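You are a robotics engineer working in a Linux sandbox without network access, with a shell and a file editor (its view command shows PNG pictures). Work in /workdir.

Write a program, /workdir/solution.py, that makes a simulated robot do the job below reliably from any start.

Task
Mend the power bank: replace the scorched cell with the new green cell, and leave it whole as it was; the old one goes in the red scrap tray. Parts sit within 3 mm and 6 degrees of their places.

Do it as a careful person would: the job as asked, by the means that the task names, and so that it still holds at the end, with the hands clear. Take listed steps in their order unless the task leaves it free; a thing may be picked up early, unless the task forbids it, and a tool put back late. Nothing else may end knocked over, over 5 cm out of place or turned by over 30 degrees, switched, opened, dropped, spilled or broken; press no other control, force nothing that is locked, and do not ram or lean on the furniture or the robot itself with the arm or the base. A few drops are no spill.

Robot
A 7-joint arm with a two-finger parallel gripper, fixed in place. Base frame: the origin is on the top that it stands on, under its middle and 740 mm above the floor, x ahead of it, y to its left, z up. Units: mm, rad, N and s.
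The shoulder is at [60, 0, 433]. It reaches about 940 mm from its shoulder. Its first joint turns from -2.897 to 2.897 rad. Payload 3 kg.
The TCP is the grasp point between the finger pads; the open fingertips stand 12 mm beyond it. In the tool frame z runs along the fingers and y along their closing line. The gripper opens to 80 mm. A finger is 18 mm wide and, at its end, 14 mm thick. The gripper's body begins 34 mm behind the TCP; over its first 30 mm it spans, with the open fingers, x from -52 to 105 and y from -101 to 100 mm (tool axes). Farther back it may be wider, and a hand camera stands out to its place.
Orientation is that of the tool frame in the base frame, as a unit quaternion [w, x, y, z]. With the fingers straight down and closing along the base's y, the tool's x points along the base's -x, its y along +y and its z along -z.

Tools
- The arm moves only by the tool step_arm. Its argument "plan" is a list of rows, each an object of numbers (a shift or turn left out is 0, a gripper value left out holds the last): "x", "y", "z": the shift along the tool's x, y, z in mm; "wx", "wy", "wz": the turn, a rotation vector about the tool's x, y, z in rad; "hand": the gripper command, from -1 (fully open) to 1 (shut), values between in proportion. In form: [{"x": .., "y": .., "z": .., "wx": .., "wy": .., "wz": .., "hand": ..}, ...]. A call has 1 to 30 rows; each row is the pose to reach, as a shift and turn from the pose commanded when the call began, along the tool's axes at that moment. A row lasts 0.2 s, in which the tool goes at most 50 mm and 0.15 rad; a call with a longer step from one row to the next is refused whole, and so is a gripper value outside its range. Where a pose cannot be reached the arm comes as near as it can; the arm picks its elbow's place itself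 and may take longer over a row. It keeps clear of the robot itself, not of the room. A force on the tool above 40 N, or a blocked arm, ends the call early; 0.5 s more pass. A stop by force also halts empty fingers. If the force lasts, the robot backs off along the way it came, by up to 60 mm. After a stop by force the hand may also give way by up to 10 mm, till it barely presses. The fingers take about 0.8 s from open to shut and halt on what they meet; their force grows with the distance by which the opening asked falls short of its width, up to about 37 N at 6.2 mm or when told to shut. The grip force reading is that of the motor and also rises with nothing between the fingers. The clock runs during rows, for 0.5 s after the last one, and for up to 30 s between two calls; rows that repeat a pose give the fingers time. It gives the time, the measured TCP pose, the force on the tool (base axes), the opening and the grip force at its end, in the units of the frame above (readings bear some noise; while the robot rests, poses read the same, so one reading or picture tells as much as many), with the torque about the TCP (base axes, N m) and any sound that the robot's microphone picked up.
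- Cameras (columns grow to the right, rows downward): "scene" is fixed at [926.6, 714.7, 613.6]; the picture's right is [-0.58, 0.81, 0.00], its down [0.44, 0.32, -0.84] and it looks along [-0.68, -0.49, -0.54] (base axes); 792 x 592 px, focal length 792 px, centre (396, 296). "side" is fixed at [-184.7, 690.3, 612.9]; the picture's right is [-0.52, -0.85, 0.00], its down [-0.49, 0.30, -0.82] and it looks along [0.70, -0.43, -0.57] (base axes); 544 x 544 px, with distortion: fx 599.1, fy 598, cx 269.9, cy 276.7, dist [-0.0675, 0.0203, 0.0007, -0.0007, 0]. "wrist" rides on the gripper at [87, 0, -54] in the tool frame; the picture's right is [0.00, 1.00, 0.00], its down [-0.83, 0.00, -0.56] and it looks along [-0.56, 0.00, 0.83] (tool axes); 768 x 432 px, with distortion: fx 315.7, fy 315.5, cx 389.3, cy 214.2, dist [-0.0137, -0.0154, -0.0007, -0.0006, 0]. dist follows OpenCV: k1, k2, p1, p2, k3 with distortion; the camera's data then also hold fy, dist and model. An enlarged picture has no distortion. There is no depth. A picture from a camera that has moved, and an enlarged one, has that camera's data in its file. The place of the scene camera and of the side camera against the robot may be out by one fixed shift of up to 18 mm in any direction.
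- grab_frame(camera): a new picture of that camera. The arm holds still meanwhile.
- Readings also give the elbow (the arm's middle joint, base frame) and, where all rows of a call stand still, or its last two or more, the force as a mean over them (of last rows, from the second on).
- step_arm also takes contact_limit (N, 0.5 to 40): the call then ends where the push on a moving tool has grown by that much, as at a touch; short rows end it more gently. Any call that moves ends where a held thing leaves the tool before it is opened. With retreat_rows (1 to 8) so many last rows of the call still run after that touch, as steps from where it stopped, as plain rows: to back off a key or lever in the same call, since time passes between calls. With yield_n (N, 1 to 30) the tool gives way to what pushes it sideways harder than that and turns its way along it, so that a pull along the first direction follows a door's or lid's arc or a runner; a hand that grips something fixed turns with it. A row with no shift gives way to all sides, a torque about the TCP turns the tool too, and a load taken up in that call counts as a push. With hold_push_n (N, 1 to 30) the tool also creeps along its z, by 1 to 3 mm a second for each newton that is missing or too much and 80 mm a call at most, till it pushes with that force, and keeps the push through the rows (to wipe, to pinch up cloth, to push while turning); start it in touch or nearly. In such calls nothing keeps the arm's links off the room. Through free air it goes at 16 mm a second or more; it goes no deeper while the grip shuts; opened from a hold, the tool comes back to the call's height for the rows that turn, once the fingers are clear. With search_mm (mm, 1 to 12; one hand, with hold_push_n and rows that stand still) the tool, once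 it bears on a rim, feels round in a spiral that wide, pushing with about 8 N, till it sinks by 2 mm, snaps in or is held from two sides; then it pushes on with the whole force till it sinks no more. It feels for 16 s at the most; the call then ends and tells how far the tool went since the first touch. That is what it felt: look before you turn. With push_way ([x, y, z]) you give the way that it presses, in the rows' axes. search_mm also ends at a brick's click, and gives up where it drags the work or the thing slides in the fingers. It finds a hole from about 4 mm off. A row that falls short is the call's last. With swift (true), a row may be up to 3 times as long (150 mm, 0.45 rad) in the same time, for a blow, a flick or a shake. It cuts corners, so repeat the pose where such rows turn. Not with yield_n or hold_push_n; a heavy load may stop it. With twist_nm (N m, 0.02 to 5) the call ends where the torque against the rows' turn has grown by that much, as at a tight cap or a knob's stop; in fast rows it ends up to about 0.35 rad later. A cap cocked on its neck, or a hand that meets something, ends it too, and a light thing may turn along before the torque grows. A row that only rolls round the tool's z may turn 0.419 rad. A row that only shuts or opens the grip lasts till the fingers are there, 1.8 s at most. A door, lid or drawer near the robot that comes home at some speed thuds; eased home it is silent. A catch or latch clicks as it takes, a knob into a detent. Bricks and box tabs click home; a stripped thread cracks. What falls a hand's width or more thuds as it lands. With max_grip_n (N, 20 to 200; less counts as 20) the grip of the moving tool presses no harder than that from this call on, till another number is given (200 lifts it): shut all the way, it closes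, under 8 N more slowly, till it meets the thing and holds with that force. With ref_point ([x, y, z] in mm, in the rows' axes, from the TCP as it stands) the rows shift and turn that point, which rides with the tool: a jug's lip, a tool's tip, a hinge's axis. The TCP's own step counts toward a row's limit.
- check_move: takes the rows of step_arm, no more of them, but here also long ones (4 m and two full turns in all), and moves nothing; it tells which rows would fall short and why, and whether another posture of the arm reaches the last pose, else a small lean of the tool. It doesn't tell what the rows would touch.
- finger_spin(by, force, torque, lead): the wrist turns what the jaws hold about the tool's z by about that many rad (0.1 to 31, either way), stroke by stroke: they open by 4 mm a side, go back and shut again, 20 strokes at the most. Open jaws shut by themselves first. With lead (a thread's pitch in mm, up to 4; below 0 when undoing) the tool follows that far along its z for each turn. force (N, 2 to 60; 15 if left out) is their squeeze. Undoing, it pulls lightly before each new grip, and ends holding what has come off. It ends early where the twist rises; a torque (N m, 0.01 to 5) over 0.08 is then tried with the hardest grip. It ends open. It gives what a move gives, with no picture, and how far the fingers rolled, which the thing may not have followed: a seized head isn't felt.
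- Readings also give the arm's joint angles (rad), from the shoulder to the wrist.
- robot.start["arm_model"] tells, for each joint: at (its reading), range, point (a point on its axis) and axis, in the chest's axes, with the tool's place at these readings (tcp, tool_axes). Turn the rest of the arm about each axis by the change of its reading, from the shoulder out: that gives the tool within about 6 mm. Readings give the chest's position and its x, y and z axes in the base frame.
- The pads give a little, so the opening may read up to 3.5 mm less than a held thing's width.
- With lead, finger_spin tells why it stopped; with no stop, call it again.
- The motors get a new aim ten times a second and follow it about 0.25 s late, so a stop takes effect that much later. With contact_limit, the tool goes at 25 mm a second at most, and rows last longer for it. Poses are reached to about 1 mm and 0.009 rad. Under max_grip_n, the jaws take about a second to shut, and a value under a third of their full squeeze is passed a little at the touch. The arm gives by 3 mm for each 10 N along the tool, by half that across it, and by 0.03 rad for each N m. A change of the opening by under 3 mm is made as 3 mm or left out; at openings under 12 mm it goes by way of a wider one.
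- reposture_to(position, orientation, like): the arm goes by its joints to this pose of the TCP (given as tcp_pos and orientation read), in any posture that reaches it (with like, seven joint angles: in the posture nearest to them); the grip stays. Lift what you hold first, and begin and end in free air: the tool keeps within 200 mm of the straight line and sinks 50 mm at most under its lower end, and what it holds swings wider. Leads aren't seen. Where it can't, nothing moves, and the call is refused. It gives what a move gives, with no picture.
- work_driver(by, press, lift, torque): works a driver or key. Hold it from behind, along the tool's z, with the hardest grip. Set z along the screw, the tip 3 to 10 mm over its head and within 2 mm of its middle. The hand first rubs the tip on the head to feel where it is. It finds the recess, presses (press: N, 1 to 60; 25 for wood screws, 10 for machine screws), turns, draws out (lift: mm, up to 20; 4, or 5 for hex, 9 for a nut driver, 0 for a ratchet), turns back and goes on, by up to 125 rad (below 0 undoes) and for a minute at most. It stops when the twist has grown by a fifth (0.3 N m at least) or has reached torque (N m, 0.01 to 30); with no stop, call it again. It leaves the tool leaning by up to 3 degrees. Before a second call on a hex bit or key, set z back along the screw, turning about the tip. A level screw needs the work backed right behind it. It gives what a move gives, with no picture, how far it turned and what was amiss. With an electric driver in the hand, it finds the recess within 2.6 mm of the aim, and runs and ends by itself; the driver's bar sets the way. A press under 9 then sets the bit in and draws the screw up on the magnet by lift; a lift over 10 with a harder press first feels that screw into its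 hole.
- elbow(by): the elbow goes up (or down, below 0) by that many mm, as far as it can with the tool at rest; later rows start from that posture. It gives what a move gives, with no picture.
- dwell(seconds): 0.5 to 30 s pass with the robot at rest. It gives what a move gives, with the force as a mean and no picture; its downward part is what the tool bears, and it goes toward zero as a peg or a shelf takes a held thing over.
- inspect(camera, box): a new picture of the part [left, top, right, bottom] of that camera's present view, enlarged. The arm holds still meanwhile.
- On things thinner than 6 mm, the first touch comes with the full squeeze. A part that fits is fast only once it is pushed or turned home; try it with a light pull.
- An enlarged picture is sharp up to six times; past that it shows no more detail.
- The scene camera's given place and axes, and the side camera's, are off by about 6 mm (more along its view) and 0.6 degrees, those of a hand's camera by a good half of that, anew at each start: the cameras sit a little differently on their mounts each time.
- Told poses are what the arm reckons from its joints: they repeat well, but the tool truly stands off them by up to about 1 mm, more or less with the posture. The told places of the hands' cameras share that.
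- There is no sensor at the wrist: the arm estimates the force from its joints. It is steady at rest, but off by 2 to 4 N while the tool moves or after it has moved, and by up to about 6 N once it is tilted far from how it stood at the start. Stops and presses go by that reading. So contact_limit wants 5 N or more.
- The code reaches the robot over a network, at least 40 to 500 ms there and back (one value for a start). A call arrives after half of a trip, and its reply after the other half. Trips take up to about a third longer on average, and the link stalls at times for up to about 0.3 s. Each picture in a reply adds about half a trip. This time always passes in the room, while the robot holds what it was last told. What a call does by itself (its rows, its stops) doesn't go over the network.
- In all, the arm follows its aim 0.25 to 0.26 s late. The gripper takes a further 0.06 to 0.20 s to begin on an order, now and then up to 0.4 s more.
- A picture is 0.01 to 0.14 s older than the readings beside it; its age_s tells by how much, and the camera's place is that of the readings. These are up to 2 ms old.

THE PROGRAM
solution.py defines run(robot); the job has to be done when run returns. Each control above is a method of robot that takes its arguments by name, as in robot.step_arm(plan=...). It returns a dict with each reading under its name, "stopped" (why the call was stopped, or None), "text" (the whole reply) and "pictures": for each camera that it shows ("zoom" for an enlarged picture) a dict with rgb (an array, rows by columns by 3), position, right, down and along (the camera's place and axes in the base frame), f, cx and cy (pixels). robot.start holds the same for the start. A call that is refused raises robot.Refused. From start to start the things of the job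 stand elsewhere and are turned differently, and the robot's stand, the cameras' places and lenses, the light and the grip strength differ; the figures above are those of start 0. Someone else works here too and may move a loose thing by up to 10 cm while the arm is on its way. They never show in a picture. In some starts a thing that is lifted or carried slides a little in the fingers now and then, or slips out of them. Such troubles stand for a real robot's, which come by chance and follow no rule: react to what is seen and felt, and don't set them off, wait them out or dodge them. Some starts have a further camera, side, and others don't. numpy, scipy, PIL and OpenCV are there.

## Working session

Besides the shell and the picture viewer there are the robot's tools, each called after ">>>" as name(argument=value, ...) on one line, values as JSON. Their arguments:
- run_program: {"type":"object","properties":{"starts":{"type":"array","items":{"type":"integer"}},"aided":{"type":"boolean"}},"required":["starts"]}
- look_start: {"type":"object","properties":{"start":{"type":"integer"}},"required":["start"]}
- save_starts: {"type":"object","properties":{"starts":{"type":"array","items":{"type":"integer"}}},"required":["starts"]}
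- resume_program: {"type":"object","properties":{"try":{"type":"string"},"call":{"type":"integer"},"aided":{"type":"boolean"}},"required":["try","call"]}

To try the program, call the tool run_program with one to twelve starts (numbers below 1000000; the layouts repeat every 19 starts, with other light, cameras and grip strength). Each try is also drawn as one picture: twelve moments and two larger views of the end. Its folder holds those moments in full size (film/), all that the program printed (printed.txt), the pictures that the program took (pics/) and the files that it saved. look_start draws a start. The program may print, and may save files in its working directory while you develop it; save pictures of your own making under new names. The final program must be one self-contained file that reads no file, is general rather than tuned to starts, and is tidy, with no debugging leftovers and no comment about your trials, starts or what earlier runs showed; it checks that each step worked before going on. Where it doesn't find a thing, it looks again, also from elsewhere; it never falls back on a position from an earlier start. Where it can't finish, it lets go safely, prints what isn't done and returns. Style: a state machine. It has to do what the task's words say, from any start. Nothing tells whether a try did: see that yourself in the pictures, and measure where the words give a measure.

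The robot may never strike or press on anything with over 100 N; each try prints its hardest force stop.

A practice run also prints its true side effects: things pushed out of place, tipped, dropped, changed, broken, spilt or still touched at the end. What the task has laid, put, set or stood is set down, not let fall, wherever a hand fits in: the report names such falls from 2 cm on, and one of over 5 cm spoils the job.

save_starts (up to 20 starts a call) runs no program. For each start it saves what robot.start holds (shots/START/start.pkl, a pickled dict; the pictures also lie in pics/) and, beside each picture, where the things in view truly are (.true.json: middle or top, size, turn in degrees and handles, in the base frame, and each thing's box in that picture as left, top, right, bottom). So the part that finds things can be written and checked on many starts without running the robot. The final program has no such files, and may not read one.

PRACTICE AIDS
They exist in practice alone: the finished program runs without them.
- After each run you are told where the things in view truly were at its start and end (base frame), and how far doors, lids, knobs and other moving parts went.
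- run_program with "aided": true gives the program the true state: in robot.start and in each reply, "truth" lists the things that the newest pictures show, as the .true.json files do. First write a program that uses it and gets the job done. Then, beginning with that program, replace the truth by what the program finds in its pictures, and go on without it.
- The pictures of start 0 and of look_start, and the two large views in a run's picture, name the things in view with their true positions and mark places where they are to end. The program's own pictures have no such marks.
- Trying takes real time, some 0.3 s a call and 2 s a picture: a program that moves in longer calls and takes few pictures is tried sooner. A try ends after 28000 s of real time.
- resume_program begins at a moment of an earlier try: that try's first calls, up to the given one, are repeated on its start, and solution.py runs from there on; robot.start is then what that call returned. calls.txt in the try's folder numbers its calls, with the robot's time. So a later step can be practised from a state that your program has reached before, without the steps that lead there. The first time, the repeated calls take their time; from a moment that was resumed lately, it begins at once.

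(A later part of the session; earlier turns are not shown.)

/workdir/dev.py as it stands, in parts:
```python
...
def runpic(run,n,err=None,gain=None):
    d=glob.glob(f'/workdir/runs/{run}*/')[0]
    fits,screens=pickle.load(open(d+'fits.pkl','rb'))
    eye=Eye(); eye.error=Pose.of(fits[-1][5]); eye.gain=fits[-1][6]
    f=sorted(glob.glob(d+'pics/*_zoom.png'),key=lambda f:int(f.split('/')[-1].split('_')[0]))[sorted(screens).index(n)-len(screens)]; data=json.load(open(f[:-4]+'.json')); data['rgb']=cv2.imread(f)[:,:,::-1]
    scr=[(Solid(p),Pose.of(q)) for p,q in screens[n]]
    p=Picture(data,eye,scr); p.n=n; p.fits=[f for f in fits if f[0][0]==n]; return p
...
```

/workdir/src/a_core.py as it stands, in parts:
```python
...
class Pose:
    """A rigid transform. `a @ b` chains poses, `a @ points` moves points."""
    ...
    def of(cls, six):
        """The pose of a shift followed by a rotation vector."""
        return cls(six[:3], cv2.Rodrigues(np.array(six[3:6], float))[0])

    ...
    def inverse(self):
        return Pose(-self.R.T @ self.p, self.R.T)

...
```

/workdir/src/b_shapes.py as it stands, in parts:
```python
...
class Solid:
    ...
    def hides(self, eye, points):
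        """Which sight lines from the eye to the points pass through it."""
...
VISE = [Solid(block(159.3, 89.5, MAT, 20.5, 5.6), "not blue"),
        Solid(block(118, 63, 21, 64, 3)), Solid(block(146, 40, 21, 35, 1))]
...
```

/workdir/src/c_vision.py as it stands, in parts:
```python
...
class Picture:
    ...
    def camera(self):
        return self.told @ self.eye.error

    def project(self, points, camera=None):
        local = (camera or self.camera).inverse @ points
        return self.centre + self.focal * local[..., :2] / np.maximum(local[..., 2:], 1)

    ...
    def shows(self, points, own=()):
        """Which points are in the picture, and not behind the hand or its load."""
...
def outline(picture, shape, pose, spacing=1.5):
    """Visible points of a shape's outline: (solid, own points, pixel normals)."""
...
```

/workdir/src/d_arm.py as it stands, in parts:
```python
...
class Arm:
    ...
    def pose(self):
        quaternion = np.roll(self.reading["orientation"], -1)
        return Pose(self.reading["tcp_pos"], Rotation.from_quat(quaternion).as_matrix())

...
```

```bash
cd /workdir && cat src/f_job.py
```

```text
# -------------------------------------------------------------------- the job

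HOVER = 45.0                            # the last look is from this far back
LOOSE = [8, 8, 4, 0.05, 0.1, 0.2]       # how unsure a spotted pose is
IN_HAND = [4, 1, 4, 0.03, 0.2, 0.03]    # how a part may shift in the fingers
CALIBRATION_VIEWS = [                   # wrist turn, pitch, sidestep, distance
    (-1.7, 0.5, 80, 190), (-0.9, 0.0, -80, 170), (0.0, 0.5, -100, 170), (0.0, -0.1, 90, 170),
    (1.0, 0.3, 0, 150), (1.8, 0.0, 60, 170), (1.8, 0.55, -70, 200)]


def apart(a, b):
    """The distance between two poses, and the angle between their x axes."""
    return np.linalg.norm(a.p - b.p), np.arccos(np.clip(a.R[:, 0] @ b.R[:, 0], -1, 1))


class Handling(Bench):
    """Finding, taking and setting down parts."""

    def is_cell(self, part):
        return part in (self.old, self.new)

    def freedom(self, part, spread):
        return np.multiply(spread, [1, 1, 1, not self.is_cell(part), 1, 1])

    def surroundings(self, part, pose, margin):
        return pose @ box_points(part.low - [margin, margin, 0], part.high + [margin, margin, 0], 200)

    def candidates(self, picture, part, frame, half_size, pitch):
        """Fits of the part to one picture taken from above, the best first."""
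        pose = part.resting(Pose(), self.bank.p[2] + MAT)
        plan = Plan(picture, frame, half_size, pose.p[2] + (part is self.tray) * 20, pitch)
        local = self.board.inverse @ plan.points
        allowed = (local[..., 1] > -185) & (local[..., 1] < 240) & (np.abs(local[..., 0]) < 380)
        fits = [fit_shape([picture], part.shape, guess.at_height(pose.p[2]),
                          self.freedom(part, LOOSE), 8)
                for _, guess in plan.spot(part.shape, allowed)]
        return sorted((fit for fit in fits if self.may_be(part, fit.pose)), key=lambda fit: -fit.support)

    def may_be(self, part, pose):
        """Rules out the sound cell of the bank, which looks like the new one."""
        if part is not self.new:
            return True
        return all(np.linalg.norm((self.bank @ seat).p - pose.p) > 12
                   for seat in SEATS if seat is not self.seat)

    def study(self, part, guess):
        """Look closely at where the part should be. Tells whether it is there."""
        for _ in range(2):
            self.view(guess.p, 130 + part.high[0] + 30 * bool(self.arm.load))
            picture = self.arm.look(self.surroundings(part, guess, 30))
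            fits = [fit_shape([picture], part.shape, guess, self.freedom(part, LOOSE))]
            if fits[0].support < 0.75 or not self.may_be(part, fits[0].pose):
                fits += self.candidates(picture, part, flat(*guess.p), (110, 110), 1.0)
            fits = [fit for fit in fits if fit.support > 0.5 and self.may_be(part, fit.pose)]
            if not fits:
                return False
            best = max(fits, key=lambda fit: fit.support).pose
            if span(best.p, guess.p) < 20:
                part.pose, part.view = best, picture
                return True
            guess = best
        return False

    def overviews(self):
        """Pictures of the whole board from one place after another."""
        for x, y, yaw in [(-120, 0, np.pi / 2), (120, 0, np.pi / 2), (-220, 40, 0),
                          (220, 40, np.pi), (0, 60, -np.pi / 2)]:
            self.view(self.board @ [x, y, MAT], 330, self.board.yaw + yaw)
            yield self.arm.look()

    def find(self, part):
        """Find the part where it was, or else anywhere on and round the board."""
        if part.pose is not None and self.study(part, part.pose):
            return
        part.pose = None
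        for picture in self.overviews():
            for fit in self.candidates(picture, part, self.board, (380, 240), 2.0):
                if fit.support > 0.3 and self.study(part, fit.pose):
                    return
        raise Setback(f"the {part.name} is not to be found")

    def confirm(self, part):
        """Check from where the hand is that the part has stayed, and refine its pose."""
        picture = self.arm.look(self.surroundings(part, part.pose, 12))
        pictures = [picture] + [part.view] * (part.view is not None)
        fit = fit_shape(pictures, part.shape, part.pose, self.freedom(part, [3, 3, 3, 0.1, 0.1, 0.1]), 4)
        if fit.support < 0.45:
            part.view = None
            raise Setback(f"the {part.name} is not where it was expected")
        part.pose, part.view = fit.pose, picture

    def track_bank(self):
        """Check from where the hand is that the vise has stayed, and refine its pose."""
        fit = fit_shape([self.arm.look(self.bank @ VISE[0].points)], VISE, self.bank,
                        [2, 2, 0, 0, 0, 0.03], 5)
        if fit.support < 0.6:
            self.find_bank()
            raise Setback("the vise has been moved")
        self.bank = fit.pose

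    def find_bank(self):
        for distance in (260, 360):
            self.view(self.bank.p, distance)
            picture = self.arm.look()
            plan = Plan(picture, self.bank, (200, 200), self.bank.p[2] + 20, 2.0)
            for _, guess in plan.spot(VISE):
                yaw = self.bank.yaw + wrap(guess.yaw - self.bank.yaw, np.pi)
                fit = fit_shape([picture], VISE, flat(*guess.p[:2], self.bank.p[2], yaw),
                                [8, 8, 0, 0, 0, 0.2], 10)
                if fit.support > 0.6:
                    for part in (self.lid, self.strap, self.old, self.new):
                        if part.pose is not None and self.over_bank(part):
                            part.pose, part.view = fit.pose @ self.bank.inverse @ part.pose, None
                    self.bank = fit.pose
                    return

    def measure_hold(self):
        """See how the part sits in the fingers. Gives how far it has shifted."""
        arm, part = self.arm, self.arm.load
        guess = arm.pose @ arm.hold
        picture = arm.look(self.surroundings(part, guess, 5))
        lengthwise = abs(arm.hold.R[0, 0]) > 0.5
        spread = IN_HAND if lengthwise else [1, 4, 4, 0, 0.03, 0.03]
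        fit = fit_shape([picture], part.shape, guess, self.freedom(part, spread), 4)
        for pitch in (0, 0.25, -0.25):
            if fit.support < 0.7:
                start = arm.pose @ turn(y=pitch) @ arm.hold
                other = fit_shape([picture], part.shape, start, self.freedom(part, spread), 10)
                fit = max(fit, other, key=lambda fit: fit.support)
        if fit.support < 0.4:
            raise Setback(f"the {part.name} can't be made out in the fingers")
        before, arm.hold = arm.hold, arm.pose.inverse @ fit.pose
        if self.is_cell(part):
            arm.hold = rolled_up(arm.hold, -UP)
        return np.linalg.norm(before @ part.points[[0, -1]] - arm.hold @ part.points[[0, -1]], axis=1).max()

    def grasp_pose(self, pose, grip):
        return pose @ grip.pose @ Pose(-self.arm.offset)

    def approach(self, part, grips, in_bank=False):
        """Go to just above the part, for the first grip that is free and in reach."""
        boxes = [] if in_bank else self.obstacles(part)
        for gap in (4, 1):
            for grip in grips:
                grasp = self.grasp_pose(part.pose, grip)
                hover = grasp @ Pose([0, 0, -HOVER])
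                if min(self.room_for_hand(pose @ Pose(self.arm.offset), grip.opening, boxes)
                       for pose in [hover] + leg(hover, grasp, 8, 1)) < gap:
                    continue
                way = self.route(hover, grasp)
                if way:
                    self.arm.follow(*way)
                    return grip
        raise Setback(f"there is no way to grip the {part.name}")

    def grasp(self, part, grip):
        """From above the part: go down round it and shut the fingers."""
        arm, grasp = self.arm, self.grasp_pose(part.pose, grip)
        arm.jaws(grip.opening)
        back = grasp @ Pose([0, 0, -np.clip(FINGERTIP + 4 - (grip.pose.inverse @ part.points)[:, 2].min(), 8, HOVER)])
        arm.settle(back, 0.45)
        arm.feel(grasp.p - back.p, 7, 3)
        if np.linalg.norm(arm.pose.p - grasp.p) > 2:
            raise Setback(f"the fingers met something on the way to the {part.name}")
        arm.settle(grasp, 0.5)
        arm.jaws(0)
        if abs(arm.width - grip.width) > 3:
            arm.jaws(grip.opening)
            raise Setback(f"the fingers missed the {part.name}")
        part.width = arm.width
        arm.load, arm.hold = part, self.grasp_pose(Pose(), grip).inverse
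        arm.follow(arm.pose)

    def lift(self, height):
        """Draw the held part straight up, out of its catch if it has one."""
        self.arm.step([self.arm.aim + UP * z for z in np.arange(1, 9) * 1.5])
        self.arm.follow(self.arm.aim + UP * (height - 12))
        self.measure_hold()

    def take(self, part, grips):
        """Pick up a part that lies loose."""
        self.find(part)
        if self.is_cell(part):
            part.pose = rolled_up(part.pose)
        grip = self.approach(part, grips)
        self.confirm(part)
        if self.is_cell(part):
            part.pose = rolled_up(part.pose)
        self.grasp(part, grip)
        self.lift(TRAVEL_FLOOR - MAT + 3)
        return grip

    def carry(self, pose, height):
        """Bring the held part to so high over the pose. Tells whether there is a way."""
        tool = pose @ self.arm.hold.inverse
        way = self.route(tool + UP * height, tool)
        if way:
            self.arm.follow(*way)
        return bool(way)

    def set_down(self, pose, opening):
        """From above the pose: lower the held part till it bears, and let go."""
        arm, part = self.arm, self.arm.load
        tool = pose @ arm.hold.inverse
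        arm.follow(Pose([*tool.p[:2], arm.aim.p[2]], tool.R))
        touched = arm.feel(UP * (tool.p[2] + 6 - arm.aim.p[2]), 7, 5)
        if not touched:
            arm.feel(-UP * 14, 5)
        if arm.pose.p[2] > tool.p[2] + 9:
            arm.follow(arm.aim + UP * 30)
            raise Setback(f"something is in the way of the {part.name}")
        arm.step([arm.pose + UP * 0.3])
        arm.release(opening)
        arm.follow(arm.aim @ Pose([0, 0, -HOVER]))

    def park(self):
        """Set the held part down on a free place of the board."""
        arm, part = self.arm, self.arm.load
        now = arm.pose @ arm.hold
        lengthwise = wrap(now.yaw - self.bank.yaw, np.pi) - wrap(now.yaw - self.bank.yaw)
        stance = turn(z=-lengthwise)
        tried = []
        for pose in self.free_places(part, stance):
            if len(tried) > 15:
                break
            if all(apart(pose, other)[0] > 35 or apart(pose, other)[1] > 1 for other in tried):
                if self.carry(pose, TRAVEL_FLOOR - MAT + 3):
                    self.measure_hold()
                    self.set_down(pose, min(part.width + 14, WIDE_OPEN))
                    return
                tried.append(pose)
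        raise Setback(f"there is no place for the {part.name}")


class Job(Handling):
    """The state machine. Each state does one step and names the next one."""

    STEPS = {
        "survey": "finding the power bank",
        "calibrate": "measuring the power bank",
        "take_stock": "finding the new cell and the scrap tray",
        "remove_lid": "taking off the lid",
        "read_bay": "telling which cell is scorched",
        "remove_strap": "taking off the strap",
        "scrap_old_cell": "putting the scorched cell in the scrap tray",
        "insert_new_cell": "putting in the new cell",
        "fit_strap": "putting the strap back",
        "fit_lid": "putting the lid back",
        "final_check": "checking the result",
    }
    TRIES = 6

    def __init__(self, robot):
        super().__init__(Arm(robot))
        self.robot = robot
        self.seat = None                # that of the scorched cell

    def run(self):
        state, setbacks = "survey", Counter()
        while state != "done" and setbacks[state] < self.TRIES:
            try:
                state = getattr(self, state)()
            except (Setback, self.robot.Refused) as trouble:
                print(f"While {self.STEPS[state]}: {trouble}.")
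                setbacks[state] += 1
                self.back_off()
        self.withdraw()
        if state == "done":
            print("The power bank is mended and the scorched cell is in the scrap tray.")
        else:
            names = list(self.STEPS)
            print("Not done:", "; ".join(self.STEPS[name] for name in names[names.index(state):]))

    def back_off(self):
        """After a setback: rise clear of everything, keeping what is held."""
        arm = self.arm
        lowest = (arm.pose @ self.hand_points())[:, 2].min()
        if lowest < 70:
            with suppress(Setback, self.robot.Refused):
                arm.follow(arm.pose @ Pose([0, 0, -min(70 - lowest, 25)]) + UP * max(45 - lowest, 0))

    def withdraw(self):
        """Set down whatever is still held, and take the hand away."""
        for _ in range(3):
            with suppress(Setback, self.robot.Refused):
                if self.arm.load:
                    self.park()
                if self.bank is not None:
                    self.view(self.bank.p, 300, pitch=0.2)
                return
            self.back_off()

    # The states, in their order.

    def survey(self):
        arm = self.arm
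        arm.follow(arm.aim.at_height(max(arm.aim.p[2], 350)))
        arm.jaws(WIDE_OPEN)
        for rough in self.sightings():
            bearing = polar(rough)[1]
            above = arm.vantage(rough.p, 250, bearing, 0.45)
            arm.follow(above.at_height(arm.aim.p[2]), above)
            picture = arm.look(rough.p + box_points((-130, -130, 0), (130, 130, 0), 300))
            for guess in spot_closed_bank(picture):
                fit = fit_shape([picture], LID, guess, [10, 10, 5, 0, 0, 0.2], 12)
                if fit.support > 0.5 and self.adopt_bank(picture, fit.pose):
                    return "calibrate"
            arm.follow(arm.aim.at_height(350))
        raise Setback("no power bank is in sight")

    def sightings(self):
        """Rough places of the lid: from the fixed cameras, then from a sweep of the hand's."""
        for name in ("scene", "side"):
            if name in self.robot.start["pictures"]:
                data = self.robot.grab_frame(camera=name)["pictures"][name]
                yield from spot_closed_bank(Picture(data, Eye()))[:1]
        for bearing in np.radians([30, -30, 80, -80]):
            target = np.r_[SHOULDER + 450 * np.array([np.cos(bearing), np.sin(bearing)]), 0]
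            self.arm.follow(self.arm.vantage(target, 480, bearing, 0.45))
            yield from spot_closed_bank(self.arm.look())[:1]

    def adopt_bank(self, picture, lid):
        """Take the white of the lid as neutral, and its charge dots as the USB end."""
        white = np.median(picture.sample(picture.raw, picture.project(
            lid @ box_points((-50, -24, 0), (50, 24, 0), 6))), 0)
        dark = []
        for way in (Pose(), HALF_TURN):
            patch = (lid @ way) @ box_points((-40.5, -11, 0), (-35, 11, 0), 0.7)
            colours = picture.sample(picture.raw, picture.project(patch)) / white
            dark.append(np.percentile(colours[:, 2] - colours[:, 0], 90))
        if max(dark) < 0.05 + min(dark):
            return False
        self.arm.eye.gain = white.mean() / white
        self.lid.pose = lid @ (Pose() if dark[0] > dark[1] else HALF_TURN)
        self.board = self.bank = self.lid.pose @ LID_HOME.inverse
        return True

    def calibrate(self):
        """Fit the hand camera's error and the bank's pose to views from all round."""
        pictures, bearing = [], polar(self.bank)[1]
        for twist, pitch, sidestep, distance in CALIBRATION_VIEWS:
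            yaw = bearing + np.pi / 4 + twist
            target = (self.bank @ LID_HOME).p + turn(z=yaw) @ [0, sidestep, 0]
            self.view(target, distance, yaw, pitch)
            pictures.append(self.arm.look(self.bank @ box_points((-85, -50, MAT), (85, 50, 50), 200)))
        fit = Fit(self.bank, 0)
        for reach in (9, 2):
            fit = fit_shape(pictures, CLOSED_BANK, fit.pose,
                            [5, 5, 4, 0, 0, 0.05, 4, 4, 4, 0.01, 0.01, 0.01], reach)
        if fit.support < 0.6:
            self.arm.eye.error = Pose()
            self.find_bank()
            raise Setback("the views of the bank don't agree")
        self.board = self.bank = fit.pose
        self.lid.pose = self.bank @ LID_HOME
        return "take_stock"

    def take_stock(self):
        for picture in self.overviews():
            for part in (self.new, self.tray):
                if part.pose is None:
                    fits = self.candidates(picture, part, self.board, (380, 240), 2.0)
                    if fits and fits[0].support > 0.5:
                        part.pose = fits[0].pose
            if self.new.pose is not None and self.tray.pose is not None:
                return "remove_lid"
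        raise Setback("one of them is not in sight")

    def remove_lid(self):
        self.remove(self.lid, LID_HOME, LID_GRIPS, 32)
        return "read_bay"

    def read_bay(self):
        self.view(self.bank @ [5, 0, 45], 170)
        picture = self.arm.look(self.bank @ VISE[0].points)
        wrapper = box_points((-18, -6, 7), (0, 6, 7), 1.5)
        green = [picture.sample(picture.colour("green"),
                                picture.project((self.bank @ seat) @ wrapper)).mean() for seat in SEATS]
        if abs(green[0] - green[1]) < 0.15:
            self.track_bank()
            raise Setback("the cells look alike")
        self.seat = SEATS[int(np.argmin(green))]
        self.old.pose = self.bank @ self.seat
        self.strap.pose, self.strap.view = self.bank @ STRAP_HOME, picture
        return "remove_strap"

    def remove_strap(self):
        self.remove(self.strap, STRAP_HOME, STRAP_GRIPS, 18)
        return "scrap_old_cell"

    def remove(self, part, home, grips, height):
        """Pull a part off the bank and park it."""
        if not self.arm.load:
            if apart(part.pose, self.bank @ home)[0] < 1.5:
                grip = self.approach(part, self.handy(grips), in_bank=True)
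                self.track_bank()
                self.confirm(part)
                self.grasp(part, grip)
                self.measure_hold()
                self.arm.offset[1] = self.arm.hold.p[1]
                self.lift(height)
            else:
                self.find(part)
                if not self.over_bank(part):
                    return
                self.take(part, grips)
        self.park()
        self.confirm(part)

    def handy(self, grips):
        """Grips on a part in the bank, sorted by how little they twist the wrist."""
        return sorted(grips, key=lambda grip: abs(polar(self.bank @ grip.pose)[2]))

    def scrap_old_cell(self):
        arm, old = self.arm, self.old
        if not arm.load:
            self.find(self.tray)
            if apart(old.pose, self.bank @ self.seat)[0] < 1.5:
                self.draw_old_cell()
            else:
                self.find(old)
                if self.in_tray():
                    return "insert_new_cell"
                self.take(old, loose_cell_grips())
        else:
            self.find(self.tray)
        level = self.tray.pose @ Pose([0, 0, TRAY_FLOOR + CELL_RADIUS])
        poses = sorted((flat(*level.p, level.yaw + yaw) for yaw in (0, np.pi)),
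                       key=lambda pose: abs(polar(pose @ arm.hold.inverse)[2] - polar(arm.aim)[2]))
        pose = next((pose for pose in poses if self.carry(pose, 34)), None)
        if pose is None:
            raise Setback("the scrap tray is out of reach")
        self.measure_hold()
        self.confirm(self.tray)
        self.set_down(pose, old.width + 9)
        return "insert_new_cell"

    def in_tray(self):
        x, y, z = self.tray.pose.inverse @ self.old.pose.p
        return abs(x) < 50 and abs(y) < 28 and z < 22

    def draw_old_cell(self):
        """Take the scorched cell out of its seat, after feeling how deep it lies."""
        arm, old = self.arm, self.old
        grip = self.approach(old, self.handy(bay_grips(np.sign(self.seat.p[1]))), in_bank=True)
        self.track_bank()
        old.pose = self.bank @ self.seat
        grasp = self.grasp_pose(old.pose, grip)
        touch = grasp @ Pose([0, 0, -BAY_DEPTH - CELL_RADIUS])
        arm.jaws(0)
        arm.follow(touch @ Pose([0, 0, -5]))
        if arm.feel(touch.R[:, 2] * 10, 5, 1.0):
            arm.offset[2] -= np.clip((touch.inverse @ arm.pose).p[2], -2, 2)
        arm.follow(touch @ Pose([0, 0, -6]))
        self.grasp(old, grip)
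        self.lift(22)

    def insert_new_cell(self):
        arm, new = self.arm, self.new
        side = np.sign(self.seat.p[1])
        if not arm.load:
            grips = loose_cell_grips()
            usable = [grip for grip in grips if grip.final and abs(polar(self.bank @ grip.pose)[2]) < 2.6]
            self.take(new, usable + [grip._replace(final=False) for grip in grips if grip not in usable])
        hold = arm.hold.inverse
        lean = turn(x=-side * BAY_LEAN)
        if (abs(arm.hold.R[0, 0]) < 0.97 or abs(hold.p[0] - BAY_GRIP_X) > 7
                or not self.carry(self.bank @ self.seat @ lean, 26)):
            self.park()
            return "insert_new_cell"
        self.measure_hold()
        self.track_bank()
        tool = self.bank @ self.seat @ lean @ arm.hold.inverse
        depth = FINGERTIP + arm.offset[2] - arm.hold.p[2]
        short = max(depth - BAY_DEPTH, 0)
        arm.settle(tool + UP * 16)
        arm.feel(-UP * (16 - short), 5)
        arm.step([arm.pose + UP * 0.3])
        arm.release(BAY_OPENING)
        arm.follow(arm.aim @ Pose([0, 0, -HOVER]))
        new.pose = self.bank @ self.seat
        self.confirm(new)
        self.view(new.pose.p, 150)
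        self.confirm(new)
        distance, angle = apart(new.pose, self.bank @ self.seat)
        if distance > 2 or angle > 0.07:
            raise Setback("the new cell is not in its seat")
        return "fit_strap"

    def fit_strap(self):
        self.refit(self.strap, STRAP_HOME, STRAP_GRIPS, 20, 10)
        return "fit_lid"

    def fit_lid(self):
        self.refit(self.lid, LID_HOME, LID_GRIPS, 34, 15)
        return "final_check"

    def refit(self, part, home, grips, height, guided):
        """Put a parked part back, and press it till it snaps.

        It is carried `height` over its place, and meets the bank no more than
        `guided` over it.
        """
        arm = self.arm
        if not arm.load:
            self.take(part, self.handy(grips))
        if not self.carry(self.bank @ home, height):
            raise Setback("the bank is out of reach")
        self.measure_hold()
        self.track_bank()
        tool = self.bank @ home @ arm.hold.inverse
        arm.heard.clear()
        arm.settle(tool + UP * guided, 0.25)
        arm.feel(-UP * (guided + 3), 7)
        if arm.pose.p[2] > tool.p[2] + 3:
            arm.follow(tool + UP * height)
            raise Setback(f"the {part.name} caught on the way down")
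        arm.feel(-UP * 13, 20, 1.0)
        arm.step([arm.pose + UP * 0.3])
        arm.release(grips[0].opening)
        arm.follow(arm.aim + UP * HOVER)
        self.confirm(part)
        if "snap" not in arm.heard:
            print("no snap")

    def final_check(self):
        self.find(self.tray)
        return "done"


def run(robot):
    Job(robot).run()
```

```bash
cd /workdir && cat devtail.py dev.py sf.py
```

```text
# ---- dev instrumentation (not part of the final program)
import functools, pickle, traceback, time as _time
np.set_printoptions(suppress=True, precision=2, linewidth=200)
_log = open("log.txt", "w"); _n = [0]; _job = [None]
def L(*a):
    print(f"[{_n[0]}]", *a, file=_log, flush=True)
def _six(p):
    j = _job[0]
    if j is not None and j.board is not None: p = j.board.inverse @ p
    return np.r_[p.p, np.degrees(Rotation.from_matrix(p.R).as_euler("xyz"))].round(2).tolist()
class _Robot:
    def __init__(s, r): s.r = r; s.start = r.start; s.Refused = r.Refused
    def __getattr__(s, name):
        f = getattr(s.r, name)
        def call(**k):
            _n[0] += 1
            r = f(**k)
            if name == "step_arm":
                extra = [x[:150] for x in r["text"].split("\n") if not x.startswith(("time_s", "tcp_pos", "orientation", "contact_force", "torque", "grip_w", "grasp_f", "joint a", "elbow", "chest", "joints allow", "mean f", "stops so"))]
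                L("   step", len(k["plan"]), {a: b for a, b in k.items() if a != "plan"} or "", "t", r["time_s"], r["tcp_pos"], "F", r["contact_force"], "T", r["torque"], "w", r["grip_width"], extra or "")
            elif name == "check_move" and "short" in r["text"]: L("   check", r["text"][:150])
            tr = {t["name"]: (t.get("centre"), t["yaw"], t.get("tilt")) for t in r.get("truth") or [] if t["name"] not in ("blue job board", "power bank leaflet", "red scrap tray")}
            if name == "inspect":
                new = {a: b for a, b in tr.items() if _seen.get(a) != b}; _seen.update(tr)
                if new: L("   TRUTH", new)
            return r
        return call
_fit = fit_shape
def fit_shape(pictures, shape, guess, freedom, reach=6.0):
    f = _fit(pictures, shape, guess, freedom, reach)
    L("  fit", shape[0].colour, [getattr(p, "n", 0) for p in pictures], _six(f.pose), "sup %.2f" % f.support)
    _fits.append(([getattr(p, "n", 0) for p in pictures], [(s.points, s.colour, s.faint) for s in shape], f.pose.six, guess.six, f.support, pictures[0].eye.error.six, pictures[0].eye.gain))
    return f
_seen = {}; _fits = []; _screens = {}
_look = Arm.look
def _look2(self, points=None):
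    p = _look(self, points); p.n = _n[0]
    _screens[p.n] = [(s.points, q.six) for s, q in p.screens]
    return p
Arm.look = _look2
def _trace(cls, name):
    f = getattr(cls, name)
    @functools.wraps(f)
    def g(self, *a, **k):
        L(name.upper() if name in Job.STEPS else " " + name, *[x.name for x in a if isinstance(x, Part)])
        try: r = f(self, *a, **k)
        except Setback as e:
            if name in Job.STEPS: L("SETBACK", e)
            raise
        if name == "measure_hold": L("  hold", self.arm.hold.p.round(2), np.degrees(Rotation.from_matrix((self.arm.hold @ HAND_DOWN).R).as_euler("xyz")), "shift %.2f" % r)
        if name == "calibrate": L("  cal", self.arm.eye.error.six * [1, 1, 1, 1e3, 1e3, 1e3], self.bank.p, np.degrees(self.bank.yaw), self.arm.eye.gain)
        if name == "draw_old_cell": L("  offset", self.arm.offset, "side", self.seat.p[1])
        if name == "approach": L("  grip", r.pose.six.round(2), r[1:])
        return r
    setattr(cls, name, g)
for _k in list(Job.STEPS) + ["measure_hold", "draw_old_cell", "approach", "grasp", "take", "park", "find", "confirm", "track_bank", "set_down", "back_off", "find_bank", "press_home", "nudge"]:
    if hasattr(Job, _k): _trace(Job, _k)
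def run(robot):
    j = _job[0] = Job(_Robot(robot))
    try: j.run()
    except Exception: L(traceback.format_exc()); print(traceback.format_exc()[-600:])
    pickle.dump((_fits, _screens), open("fits.pkl", "wb"))
import pickle,sys,glob,json
from scipy.optimize import least_squares
exec(''.join(open(f).read() for f in sorted(glob.glob('/workdir/src/[a-y]_*.py'))))
np.set_printoptions(suppress=True,precision=3,linewidth=160)
EYE=Eye(); EYE.gain=np.array([.9136,1,1.105]); EYE.error=Pose.of([-1.008,2.18,-2.19,.0001,.0068,-.0058])
def load(f,eye=EYE):
    r=pickle.load(open(f,'rb')); d=dict(list(r['pictures'].values())[0])
    if 'dist' in d:
        K=np.array([[d['f'],0,d['cx']],[0,d['fy'],d['cy']],[0,0,1]]);K2=K.copy();K2[1,1]=d['f']
        d['rgb']=cv2.undistort(d['rgb'],K,np.array(d['dist']),None,K2)
    p=Picture(d,eye); p.ext=r.get('ext'); return p
def draw(p,shape,pose,im=None,sc=1):
    if im is None: im=cv2.resize(np.clip(p.raw,0,255).astype(np.uint8)[:,:,::-1],None,fx=sc,fy=sc,interpolation=cv2.INTER_CUBIC).copy()
    for e in find_edges(p,shape,pose,1.5):
        uv=p.project(pose@e.points); err=((uv-e.pixels)*e.normals).sum(1)/e.scale
        for u,f,er in zip(uv,e.found,err):
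            cv2.circle(im,tuple(int(round((x+.5)*sc-.5)) for x in u),1,(0,255,0) if f and abs(er)<.3 else (0,255,255) if f and abs(er)<.6 else (255,0,255),-1)
    return im
def sheet(ims,cols,out='/workdir/tmp/m.png',sc=1):
    ims=[cv2.resize(i,None,fx=sc,fy=sc,interpolation=cv2.INTER_AREA) for i in ims]
    H=max(i.shape[0] for i in ims);W=max(i.shape[1] for i in ims);rows=-(-len(ims)//cols)
    a=np.zeros((H*rows,W*cols,3),np.uint8)
    for k,i in enumerate(ims): a[k//cols*H:k//cols*H+i.shape[0],k%cols*W:k%cols*W+i.shape[1]]=i if i.ndim==3 else i[...,None]
    cv2.imwrite(out,a)
def shapefit(pics,make,par,pose,freedom,it=4,reach=(3,2,1,1)):
    """fit shape parameters + pose"""
    par=np.array(par,float); p0=par.copy(); free=np.flatnonzero(freedom)
    for w in reach:
        sh=make(par); E=[e for p in pics for e in find_edges(p,sh,pose,w)]
        # attach each edge point to its solid's support function
        def res(v):
            six=np.zeros(6); six[free]=v[:len(free)]; P=pose@Pose.of(six); s=make(v[len(free):]); out=[]
            for e,k in zip(E,K):
                uv=e.picture.project(P@s[k].points)
                out.append((((uv@e.normals.T).max(0)-(e.pixels*e.normals).sum(1))/e.scale)[e.found])
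            return np.r_[np.concatenate(out),(v[len(free):]-p0)*.05]
        K=[sh.index(s) for p in pics for s,_,_ in outline(p,sh,pose)]
        s=least_squares(res,np.r_[np.zeros(len(free)),par],loss='cauchy',f_scale=w/5,diff_step=None,x_scale='jac',max_nfev=15)
        six=np.zeros(6); six[free]=s.x[:len(free)]; pose=pose@Pose.of(six); par=s.x[len(free):]
    return par,pose,np.median(np.abs(s.fun))
def runpic(run,n,err=None,gain=None):
    d=glob.glob(f'/workdir/runs/{run}*/')[0]
    fits,screens=pickle.load(open(d+'fits.pkl','rb'))
    eye=Eye(); eye.error=Pose.of(fits[-1][5]); eye.gain=fits[-1][6]
    f=sorted(glob.glob(d+'pics/*_zoom.png'),key=lambda f:int(f.split('/')[-1].split('_')[0]))[sorted(screens).index(n)-len(screens)]; data=json.load(open(f[:-4]+'.json')); data['rgb']=cv2.imread(f)[:,:,::-1]
    scr=[(Solid(p),Pose.of(q)) for p,q in screens[n]]
    p=Picture(data,eye,scr); p.n=n; p.fits=[f for f in fits if f[0][0]==n]; return p
def showfits(run,ns,cols=3,sc=.66):
    ims=[]
    for n in ns:
        p=runpic(run,n); p.screens=p.screens[:2]
        if p.fits:
            f=max(p.fits,key=lambda f:f[4]); im=draw(p,[Solid(*a) for a in f[1]],Pose.of(f[2]))
        else: im=np.clip(p.raw,0,255).astype(np.uint8)[:,:,::-1].copy()
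        cv2.putText(im,str(n),(5,25),0,.9,(0,255,255),2); ims.append(im)
    sheet(ims,cols,sc=sc)
exec(open('/workdir/dev.py').read())
ns=[int(a) for a in sys.argv[2:]]
showfits(sys.argv[1],ns,2 if len(ns)<=4 else 3,1 if len(ns)<=4 else .66)
```

View /workdir/start0/pics/000_scene.png

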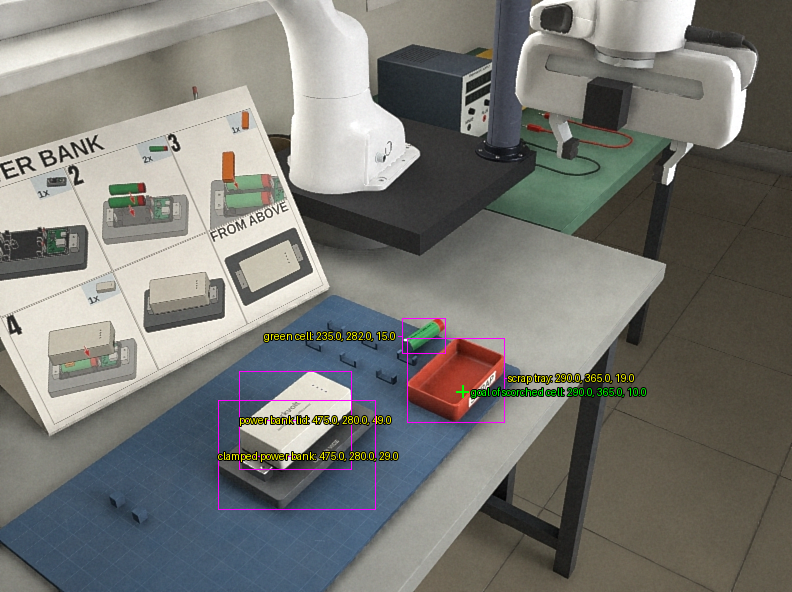

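```bash
cd /workdir && ls runs | tail -12; grep -v "   step" runs/018_start0*/log.txt | cut -c1-190 | head -150
```

```text
010_start0
011_start0
014_start7
015_start0
016_start0
017_start0
018_start0
018_start1
018_start2
018_start3
018_start4
018_start5
[0] SURVEY
[4]    TRUTH {'green cell': ([235.0, 282.0, 15.0], 173.0, 0), 'power bank lid': ([475.0, 280.0, 49.0], -180.0, 0), 'clamped power bank': ([475.0, 280.0, 29.0], -180.0, 0), 'scrap tray': ([29
[4]   fit white [4] [474.35, 278.97, 60.37, 0.0, 0.0, -0.37] sup 0.95
[4] CALIBRATE
[25]   fit not blue [7, 10, 13, 16, 19, 22, 25] [1.23, 1.5, 2.68, 0.0, 0.0, 0.38] sup 0.95
[25]   fit not blue [7, 10, 13, 16, 19, 22, 25] [1.23, 1.5, 2.68, 0.0, 0.0, 0.38] sup 0.95
[25]   cal [-0.34  2.34 -2.2   0.51  3.67 -6.4 ] [475.59 280.46   0.04] 0.0070324063321239244 [0.91 1.   1.1 ]
[25] TAKE_STOCK
[28]   fit green [28] [-238.83, 1.83, 15.82, 0.01, 0.3, -7.01] sup 0.62
[28]   fit green [28] [-229.11, 0.63, 15.61, 0.05, 2.08, 172.99] sup 0.36
[28]   fit green [28] [-262.2, 5.45, 15.14, 0.01, -0.79, -12.15] sup 0.24
[28]   fit red [28] [-186.11, 86.17, -1.3, 1.03, 2.57, 1.16] sup 0.96
[28]   fit red [28] [-167.49, 86.41, -2.14, -0.04, -0.2, -0.11] sup 0.48
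[28]   fit red [28] [-206.92, 86.48, -2.51, -0.48, -0.58, -0.2] sup 0.50
[28] REMOVE_LID
[28]  approach lid
[30]   grip [  0.     0.   -10.     0.     3.14   0.  ] (58.6, 74, True)
[30]  track_bank
[31]   fit not blue [31] [0.13, 0.94, 0.0, 0.0, 0.0, 0.65] sup 0.89
[31]  confirm lid
[32]   fit white [32] [-0.01, 0.44, 62.76, -0.18, 0.05, -0.02] sup 0.98
[32]  grasp lid
[38]  measure_hold
[39]    TRUTH {'power bank lid': ([475.0, 280.0, 49.0], 180.0, 0), 'clamped power bank': ([475.0, 280.0, 29.0], 180.0, 0), 'scrap tray': ([290.0, 365.0, 19.0], 180.0, 0)}
[39]   fit white [39] [-0.26, 0.31, 62.94, -0.12, -0.07, -0.06] sup 0.99
[39]   hold [  0.37   0.95 -10.39] [ 0.   -0.07 -0.06] shift 1.16
[41]  measure_hold
[42]    TRUTH {'power bank lid': ([475.0, 280.0, 81.0], 180.0, 0)}
[42]   fit white [42] [0.34, 0.47, 94.63, -0.28, -0.07, -0.09] sup 0.96
[42]   hold [ -0.02   1.1  -10.48] [ 0.05 -0.07 -0.03] shift 0.43
[42]  park
[44]  measure_hold
[45]    TRUTH {'power bank lid': ([645.0, 304.0, 56.0], -180.0, 0)}
[45]   fit white [45] [169.6, 24.77, 70.1, -0.14, -0.23, 0.44] sup 0.74
[45]   hold [  0.16   1.33 -10.55] [ 0.02 -0.    0.01] shift 0.29
[45]  set_down
[51]  confirm lid
[52]    TRUTH {'power bank lid': ([645.0, 304.0, 20.0], -179.0, 0)}
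[52]   fit white [52] [170.14, 24.65, 33.89, -0.19, 0.1, 0.78] sup 0.98
[52] READ_BAY
[55]    TRUTH {'cell strap': ([506.0, 280.0, 53.0], 180.0, 0), 'scorched cell': ([491.0, 295.0, 45.0], 180.0, 0)}
[55] REMOVE_STRAP
[55]  approach strap
[57]   grip [0.   0.   3.6  0.   3.14 0.  ] (47.0, 60, True)
[57]  track_bank
[58]   fit not blue [58] [0.09, 0.32, 0.0, 0.0, 0.0, 0.1] sup 1.00
[58]  confirm strap
[59]   fit orange [59, 55] [30.99, 0.27, 60.39, 0.15, 0.24, 0.23] sup 0.89
[59]  grasp strap
[66]  measure_hold
[67]   fit orange [67] [30.93, 0.56, 60.64, 0.07, 0.49, 0.1] sup 0.91
[67]   hold [-0.33  1.23  3.31] [-0.06  0.26 -0.11] shift 0.48
[69]  measure_hold
[70]    TRUTH {'cell strap': ([506.0, 280.0, 71.0], 180.0, 0)}
[70]   fit orange [70] [30.82, 0.45, 78.3, -0.01, 0.47, 0.08] sup 0.95
[70]   hold [0.18 1.11 3.35] [ 0.01  0.25 -0.09] shift 0.52
[70]  park
[72]  measure_hold
[73]    TRUTH {'cell strap': ([691.0, 200.0, 51.0], -180.0, 0)}
[73]   fit orange [73] [215.42, -79.92, 58.22, 0.16, 0.06, 0.19] sup 0.92
[73]   hold [-0.12  0.86  3.33] [-0.04  0.06 -0.2 ] shift 0.42
[73]  set_down
[79]  confirm strap
[80]    TRUTH {'cell strap': ([690.0, 200.0, 14.0], -180.0, 0)}
[80]   fit orange [80] [214.98, -79.69, 21.67, -0.24, 0.15, -0.07] sup 0.95
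[80] SCRAP_OLD_CELL
[80]  find scrap tray
[83]   fit red [83] [-184.88, 85.35, 5.54, -0.06, -0.46, 0.05] sup 1.00
[83]  draw_old_cell
[83]  approach scorched cell
[85]   grip [-4.    3.48  8.62 -0.    3.08 -0.6 ] (17.0, 22.5, True)
[85]  track_bank
[86]   fit not blue [86] [0.27, 0.22, 0.0, 0.0, 0.0, -0.03] sup 1.00
[90]  grasp scorched cell
[102]  measure_hold
[103]    TRUTH {'scorched cell': ([491.0, 295.0, 67.0], 180.0, 1)}
[103]   fit brown [103] [15.4, 15.14, 66.56, 0.1, -0.14, -0.18] sup 0.76
[103]   hold [-3.75  1.34  9.18] [ 0.    0.12 -0.05] shift 3.11
[103]   offset [0.   1.23 0.32] side 15.55
[105]  measure_hold
[106]    TRUTH {'scorched cell': ([291.0, 365.0, 53.0], -180.0, 22)}
[106]   fit brown [106] [-185.21, 85.43, 52.99, 0.0, 0.32, 0.27] sup 0.60
[106]   fit brown [106] [-185.22, 85.43, 52.99, 0.0, 0.33, 0.27] sup 0.60
[106]   fit brown [106] [-185.36, 85.44, 53.08, 0.02, 0.38, 0.25] sup 0.61
[106]   fit brown [106] [-184.85, 85.44, 52.77, -0.02, 0.19, 0.23] sup 0.60
[106]   hold [-3.12  0.97  9.08] [-0.    0.38 -0.14] shift 0.79
[106]  confirm scrap tray
[107]   fit red [107, 83] [-184.95, 85.37, 5.75, -0.01, -0.21, 0.01] sup 0.96
[107]  set_down
[113] INSERT_NEW_CELL
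[113]  take new cell
[113]  find new cell
[116]    TRUTH {'scorched cell': ([291.0, 367.0, 19.0], 180.0, 8)}
[116]   fit green [116] [-239.8, 2.48, 14.31, 0.01, -0.28, -7.01] sup 1.00
[116]  approach new cell
[118]   grip [-4.    0.    7.    0.    3.14  0.  ] (17.0, 32, True)
[118]  confirm new cell
[119]   fit green [119, 116] [-239.84, 2.43, 14.17, 0.0, -0.34, -7.02] sup 0.98
[119]  grasp new cell
[129]  measure_hold
[130]    TRUTH {'green cell': ([235.0, 282.0, 53.0], 173.0, 1)}
[130]   fit green [130] [-240.19, 2.72, 51.98, 0.04, -0.07, -7.07] sup 0.79
[130]   hold [-3.9   1.14  7.12] [0.   0.62 0.07] shift 0.45
[132]  measure_hold
[133]    TRUTH {'green cell': ([492.0, 295.0, 71.0], -180.0, 22)}
[133]   fit green [133] [16.31, 15.95, 70.18, -22.01, 0.21, -0.09] sup 0.78
[133]   hold [-3.73  1.3   6.71] [0.   0.83 0.11] shift 0.54
[133]  track_bank
[134]    TRUTH {'green cell': ([492.0, 296.0, 71.0], -180.0, 22)}
[134]   fit not blue [134] [-0.14, 0.7, 0.0, 0.0, 0.0, 0.04] sup 0.99
[143]  confirm new cell
[144]    TRUTH {'green cell': ([491.0, 295.0, 45.0], -180.0, 15)}
[144]   fit green [144] [15.6, 15.94, 44.87, -0.0, 0.35, -0.11] sup 0.91
[146]  confirm new cell
[147]   fit green [147, 144] [16.4, 15.53, 44.03, -0.0, -0.13, 0.08] sup 0.90
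[147] FIT_STRAP
[147]  take strap
[147]  find strap
[148]    check would fall short: row 2 (row 2: the arm is stretched; short by 12.0 mm and 0.0 rad; no clear posture reaches the last pose from here; it does with the
[149]    check would fall short: row 2 (row 2: the arm is stretched; short by 12.0 mm and 0.0 rad; no clear posture reaches the last pose from here; it does with the
[150]    check would fall short: row 2 (row 2: the arm is stretched; short by 17.0 mm and 0.035 rad; no clear posture reaches the last pose from here; it does with t
[151]    check would fall short: row 2 (row 2: the arm is stretched; short by 17.0 mm and 0.035 rad; no clear posture reaches the last pose from here; it does with t
[154]   fit orange [154] [215.05, -79.52, 22.35, -0.23, 0.82, 0.03] sup 1.00
[154]  approach strap
[156]   grip [0.   0.   3.6  0.   3.14 0.  ] (47.0, 60, True)
[156]  confirm strap
[157]   fit orange [157, 154] [215.32, -79.79, 21.31, -0.35, 0.25, -0.04] sup 0.95
[157]  grasp strap
[169]  measure_hold
[170]    TRUTH {'cell strap': ([690.0, 200.0, 51.0], 180.0, 1)}
[170]   fit orange [170] [214.87, -79.35, 58.21, -0.8, 0.39, -0.11] sup 0.93
[170]   hold [-0.06  0.96  3.25] [ 0.57  0.39 -0.24] shift 0.76
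[172]  measure_hold
[173]    TRUTH {'cell strap': ([507.0, 281.0, 72.0], 180.0, 0)}
[173]   fit orange [173] [31.29, 1.24, 80.0, -0.21, 0.14, -0.16] sup 0.94
[173]   hold [0.04 0.99 3.46] [ 0.56  0.36 -0.19] shift 0.23
[173]  track_bank
[174]   fit not blue [174] [-0.14, 0.7, 0.0, 0.0, 0.0, 0.04] sup 0.00
[174]  find_bank
[177]    TRUTH {'cell strap': ([494.0, 281.0, 162.0], 180.0, 28)}
[177]   fit not blue [177] [-142.66, 130.63, 0.0, 0.0, 0.0, -90.03] sup 0.19
[177]   fit not blue [177] [-98.24, 154.63, 0.0, 0.0, 0.0, 0.04] sup 0.00
[177]   fit not blue [177] [117.76, 154.77, 0.0, 0.0, 0.0, 0.04] sup 0.00
[180]    TRUTH {'cell strap': ([485.0, 281.0, 261.0], 180.0, 29)}
[180]   fit not blue [180] [-166.98, 129.98, 0.0, 0.0, 0.0, -89.92] sup 0.27
[180]   fit not blue [180] [-120.24, 154.62, 0.0, 0.0, 0.0, 0.04] sup 0.00
[180]   fit not blue [180] [117.76, 154.77, 0.0, 0.0, 0.0, 0.04] sup 0.00
[180] SETBACK the vise has been moved
[180]  back_off
[180] FIT_STRAP
```

```bash
cd /workdir && python3 sf.py 018_start0 31 58 86 134 174 177
```

```text
(no output)
```

View /workdir/tmp/m.png

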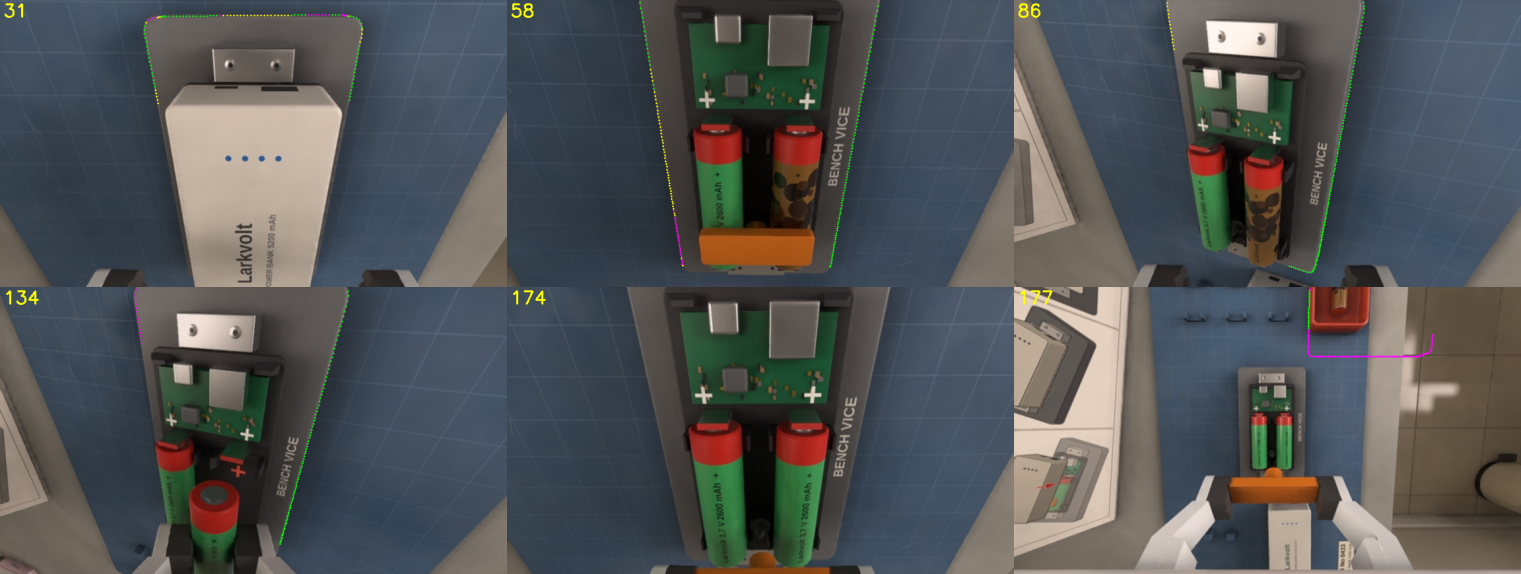

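```bash
cd /workdir && cat > tmp/t1.py <<'EOF'
exec(open('/workdir/dev.py').read())
p=runpic('018_start0',174)
f=p.fits[0]; pose=Pose.of(f[2])
print(pose.p, p.camera.p)
eye=pose.inverse@p.camera.p
s=VISE[0]
print(p.project(pose@s.points).round(0)[::3])
print((p.camera.inverse@(pose@s.points))[::3])
pts=s.points
print(p.shows(pose@pts,VISE))
for o in VISE[1:]: print(o.hides(eye,pts))
print([len(x[1]) for x in outline(p,VISE,pose)])
EOF
python3 tmp/t1.py
```

```text
[475.447 281.157   0.044] [421.282 281.338 138.734]
[[ 476.  386.]
 [ 487.  382.]
 [ 577.  -93.]
 [ 572. -121.]
 [ 207. -126.]
 [ 189. -112.]
 [ 281.  377.]
 [ 288.  385.]
 [ 482.  411.]
 [ 494.  407.]
 [ 604. -108.]
 [ 599. -140.]
 [ 181. -146.]
 [ 161. -129.]
 [ 273.  403.]
 [ 281.  411.]]
[[ 38.744  34.975 185.213]
 [ 43.268  33.051 183.914]
 [ 43.905 -91.736  98.191]
 [ 41.584 -95.459  95.621]
 [-40.01  -95.952  94.862]
 [-44.533 -94.028  96.16 ]
 [-45.171  30.759 181.883]
 [-42.849  34.482 184.453]
 [ 38.806  43.186 173.261]
 [ 43.33   41.261 171.963]
 [ 43.967 -83.525  86.24 ]
 [ 41.646 -87.249  83.67 ]
 [-39.948 -87.742  82.91 ]
 [-44.472 -85.817  84.209]
 [-45.109  38.969 169.932]
 [-42.788  42.692 172.502]]
[ True  True  True  True  True  True False False False False False False False False False False False False  True  True  True  True  True  True  True  True
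  True  True  True  True False False False False False False False False False False False False  True  True  True  True  True  True]
[ True  True  True  True  True  True False False False False False False False False False False False False  True  True  True  True  True  True  True  True
  True  True  True  True False False False False False False False False False False False False  True  True  True  True  True  True]
[False False False False False False False False False False False False False False False False False False False False False False False False False False
 False False False False False False False False False False False False False False False False False False False False False False]
[]
```

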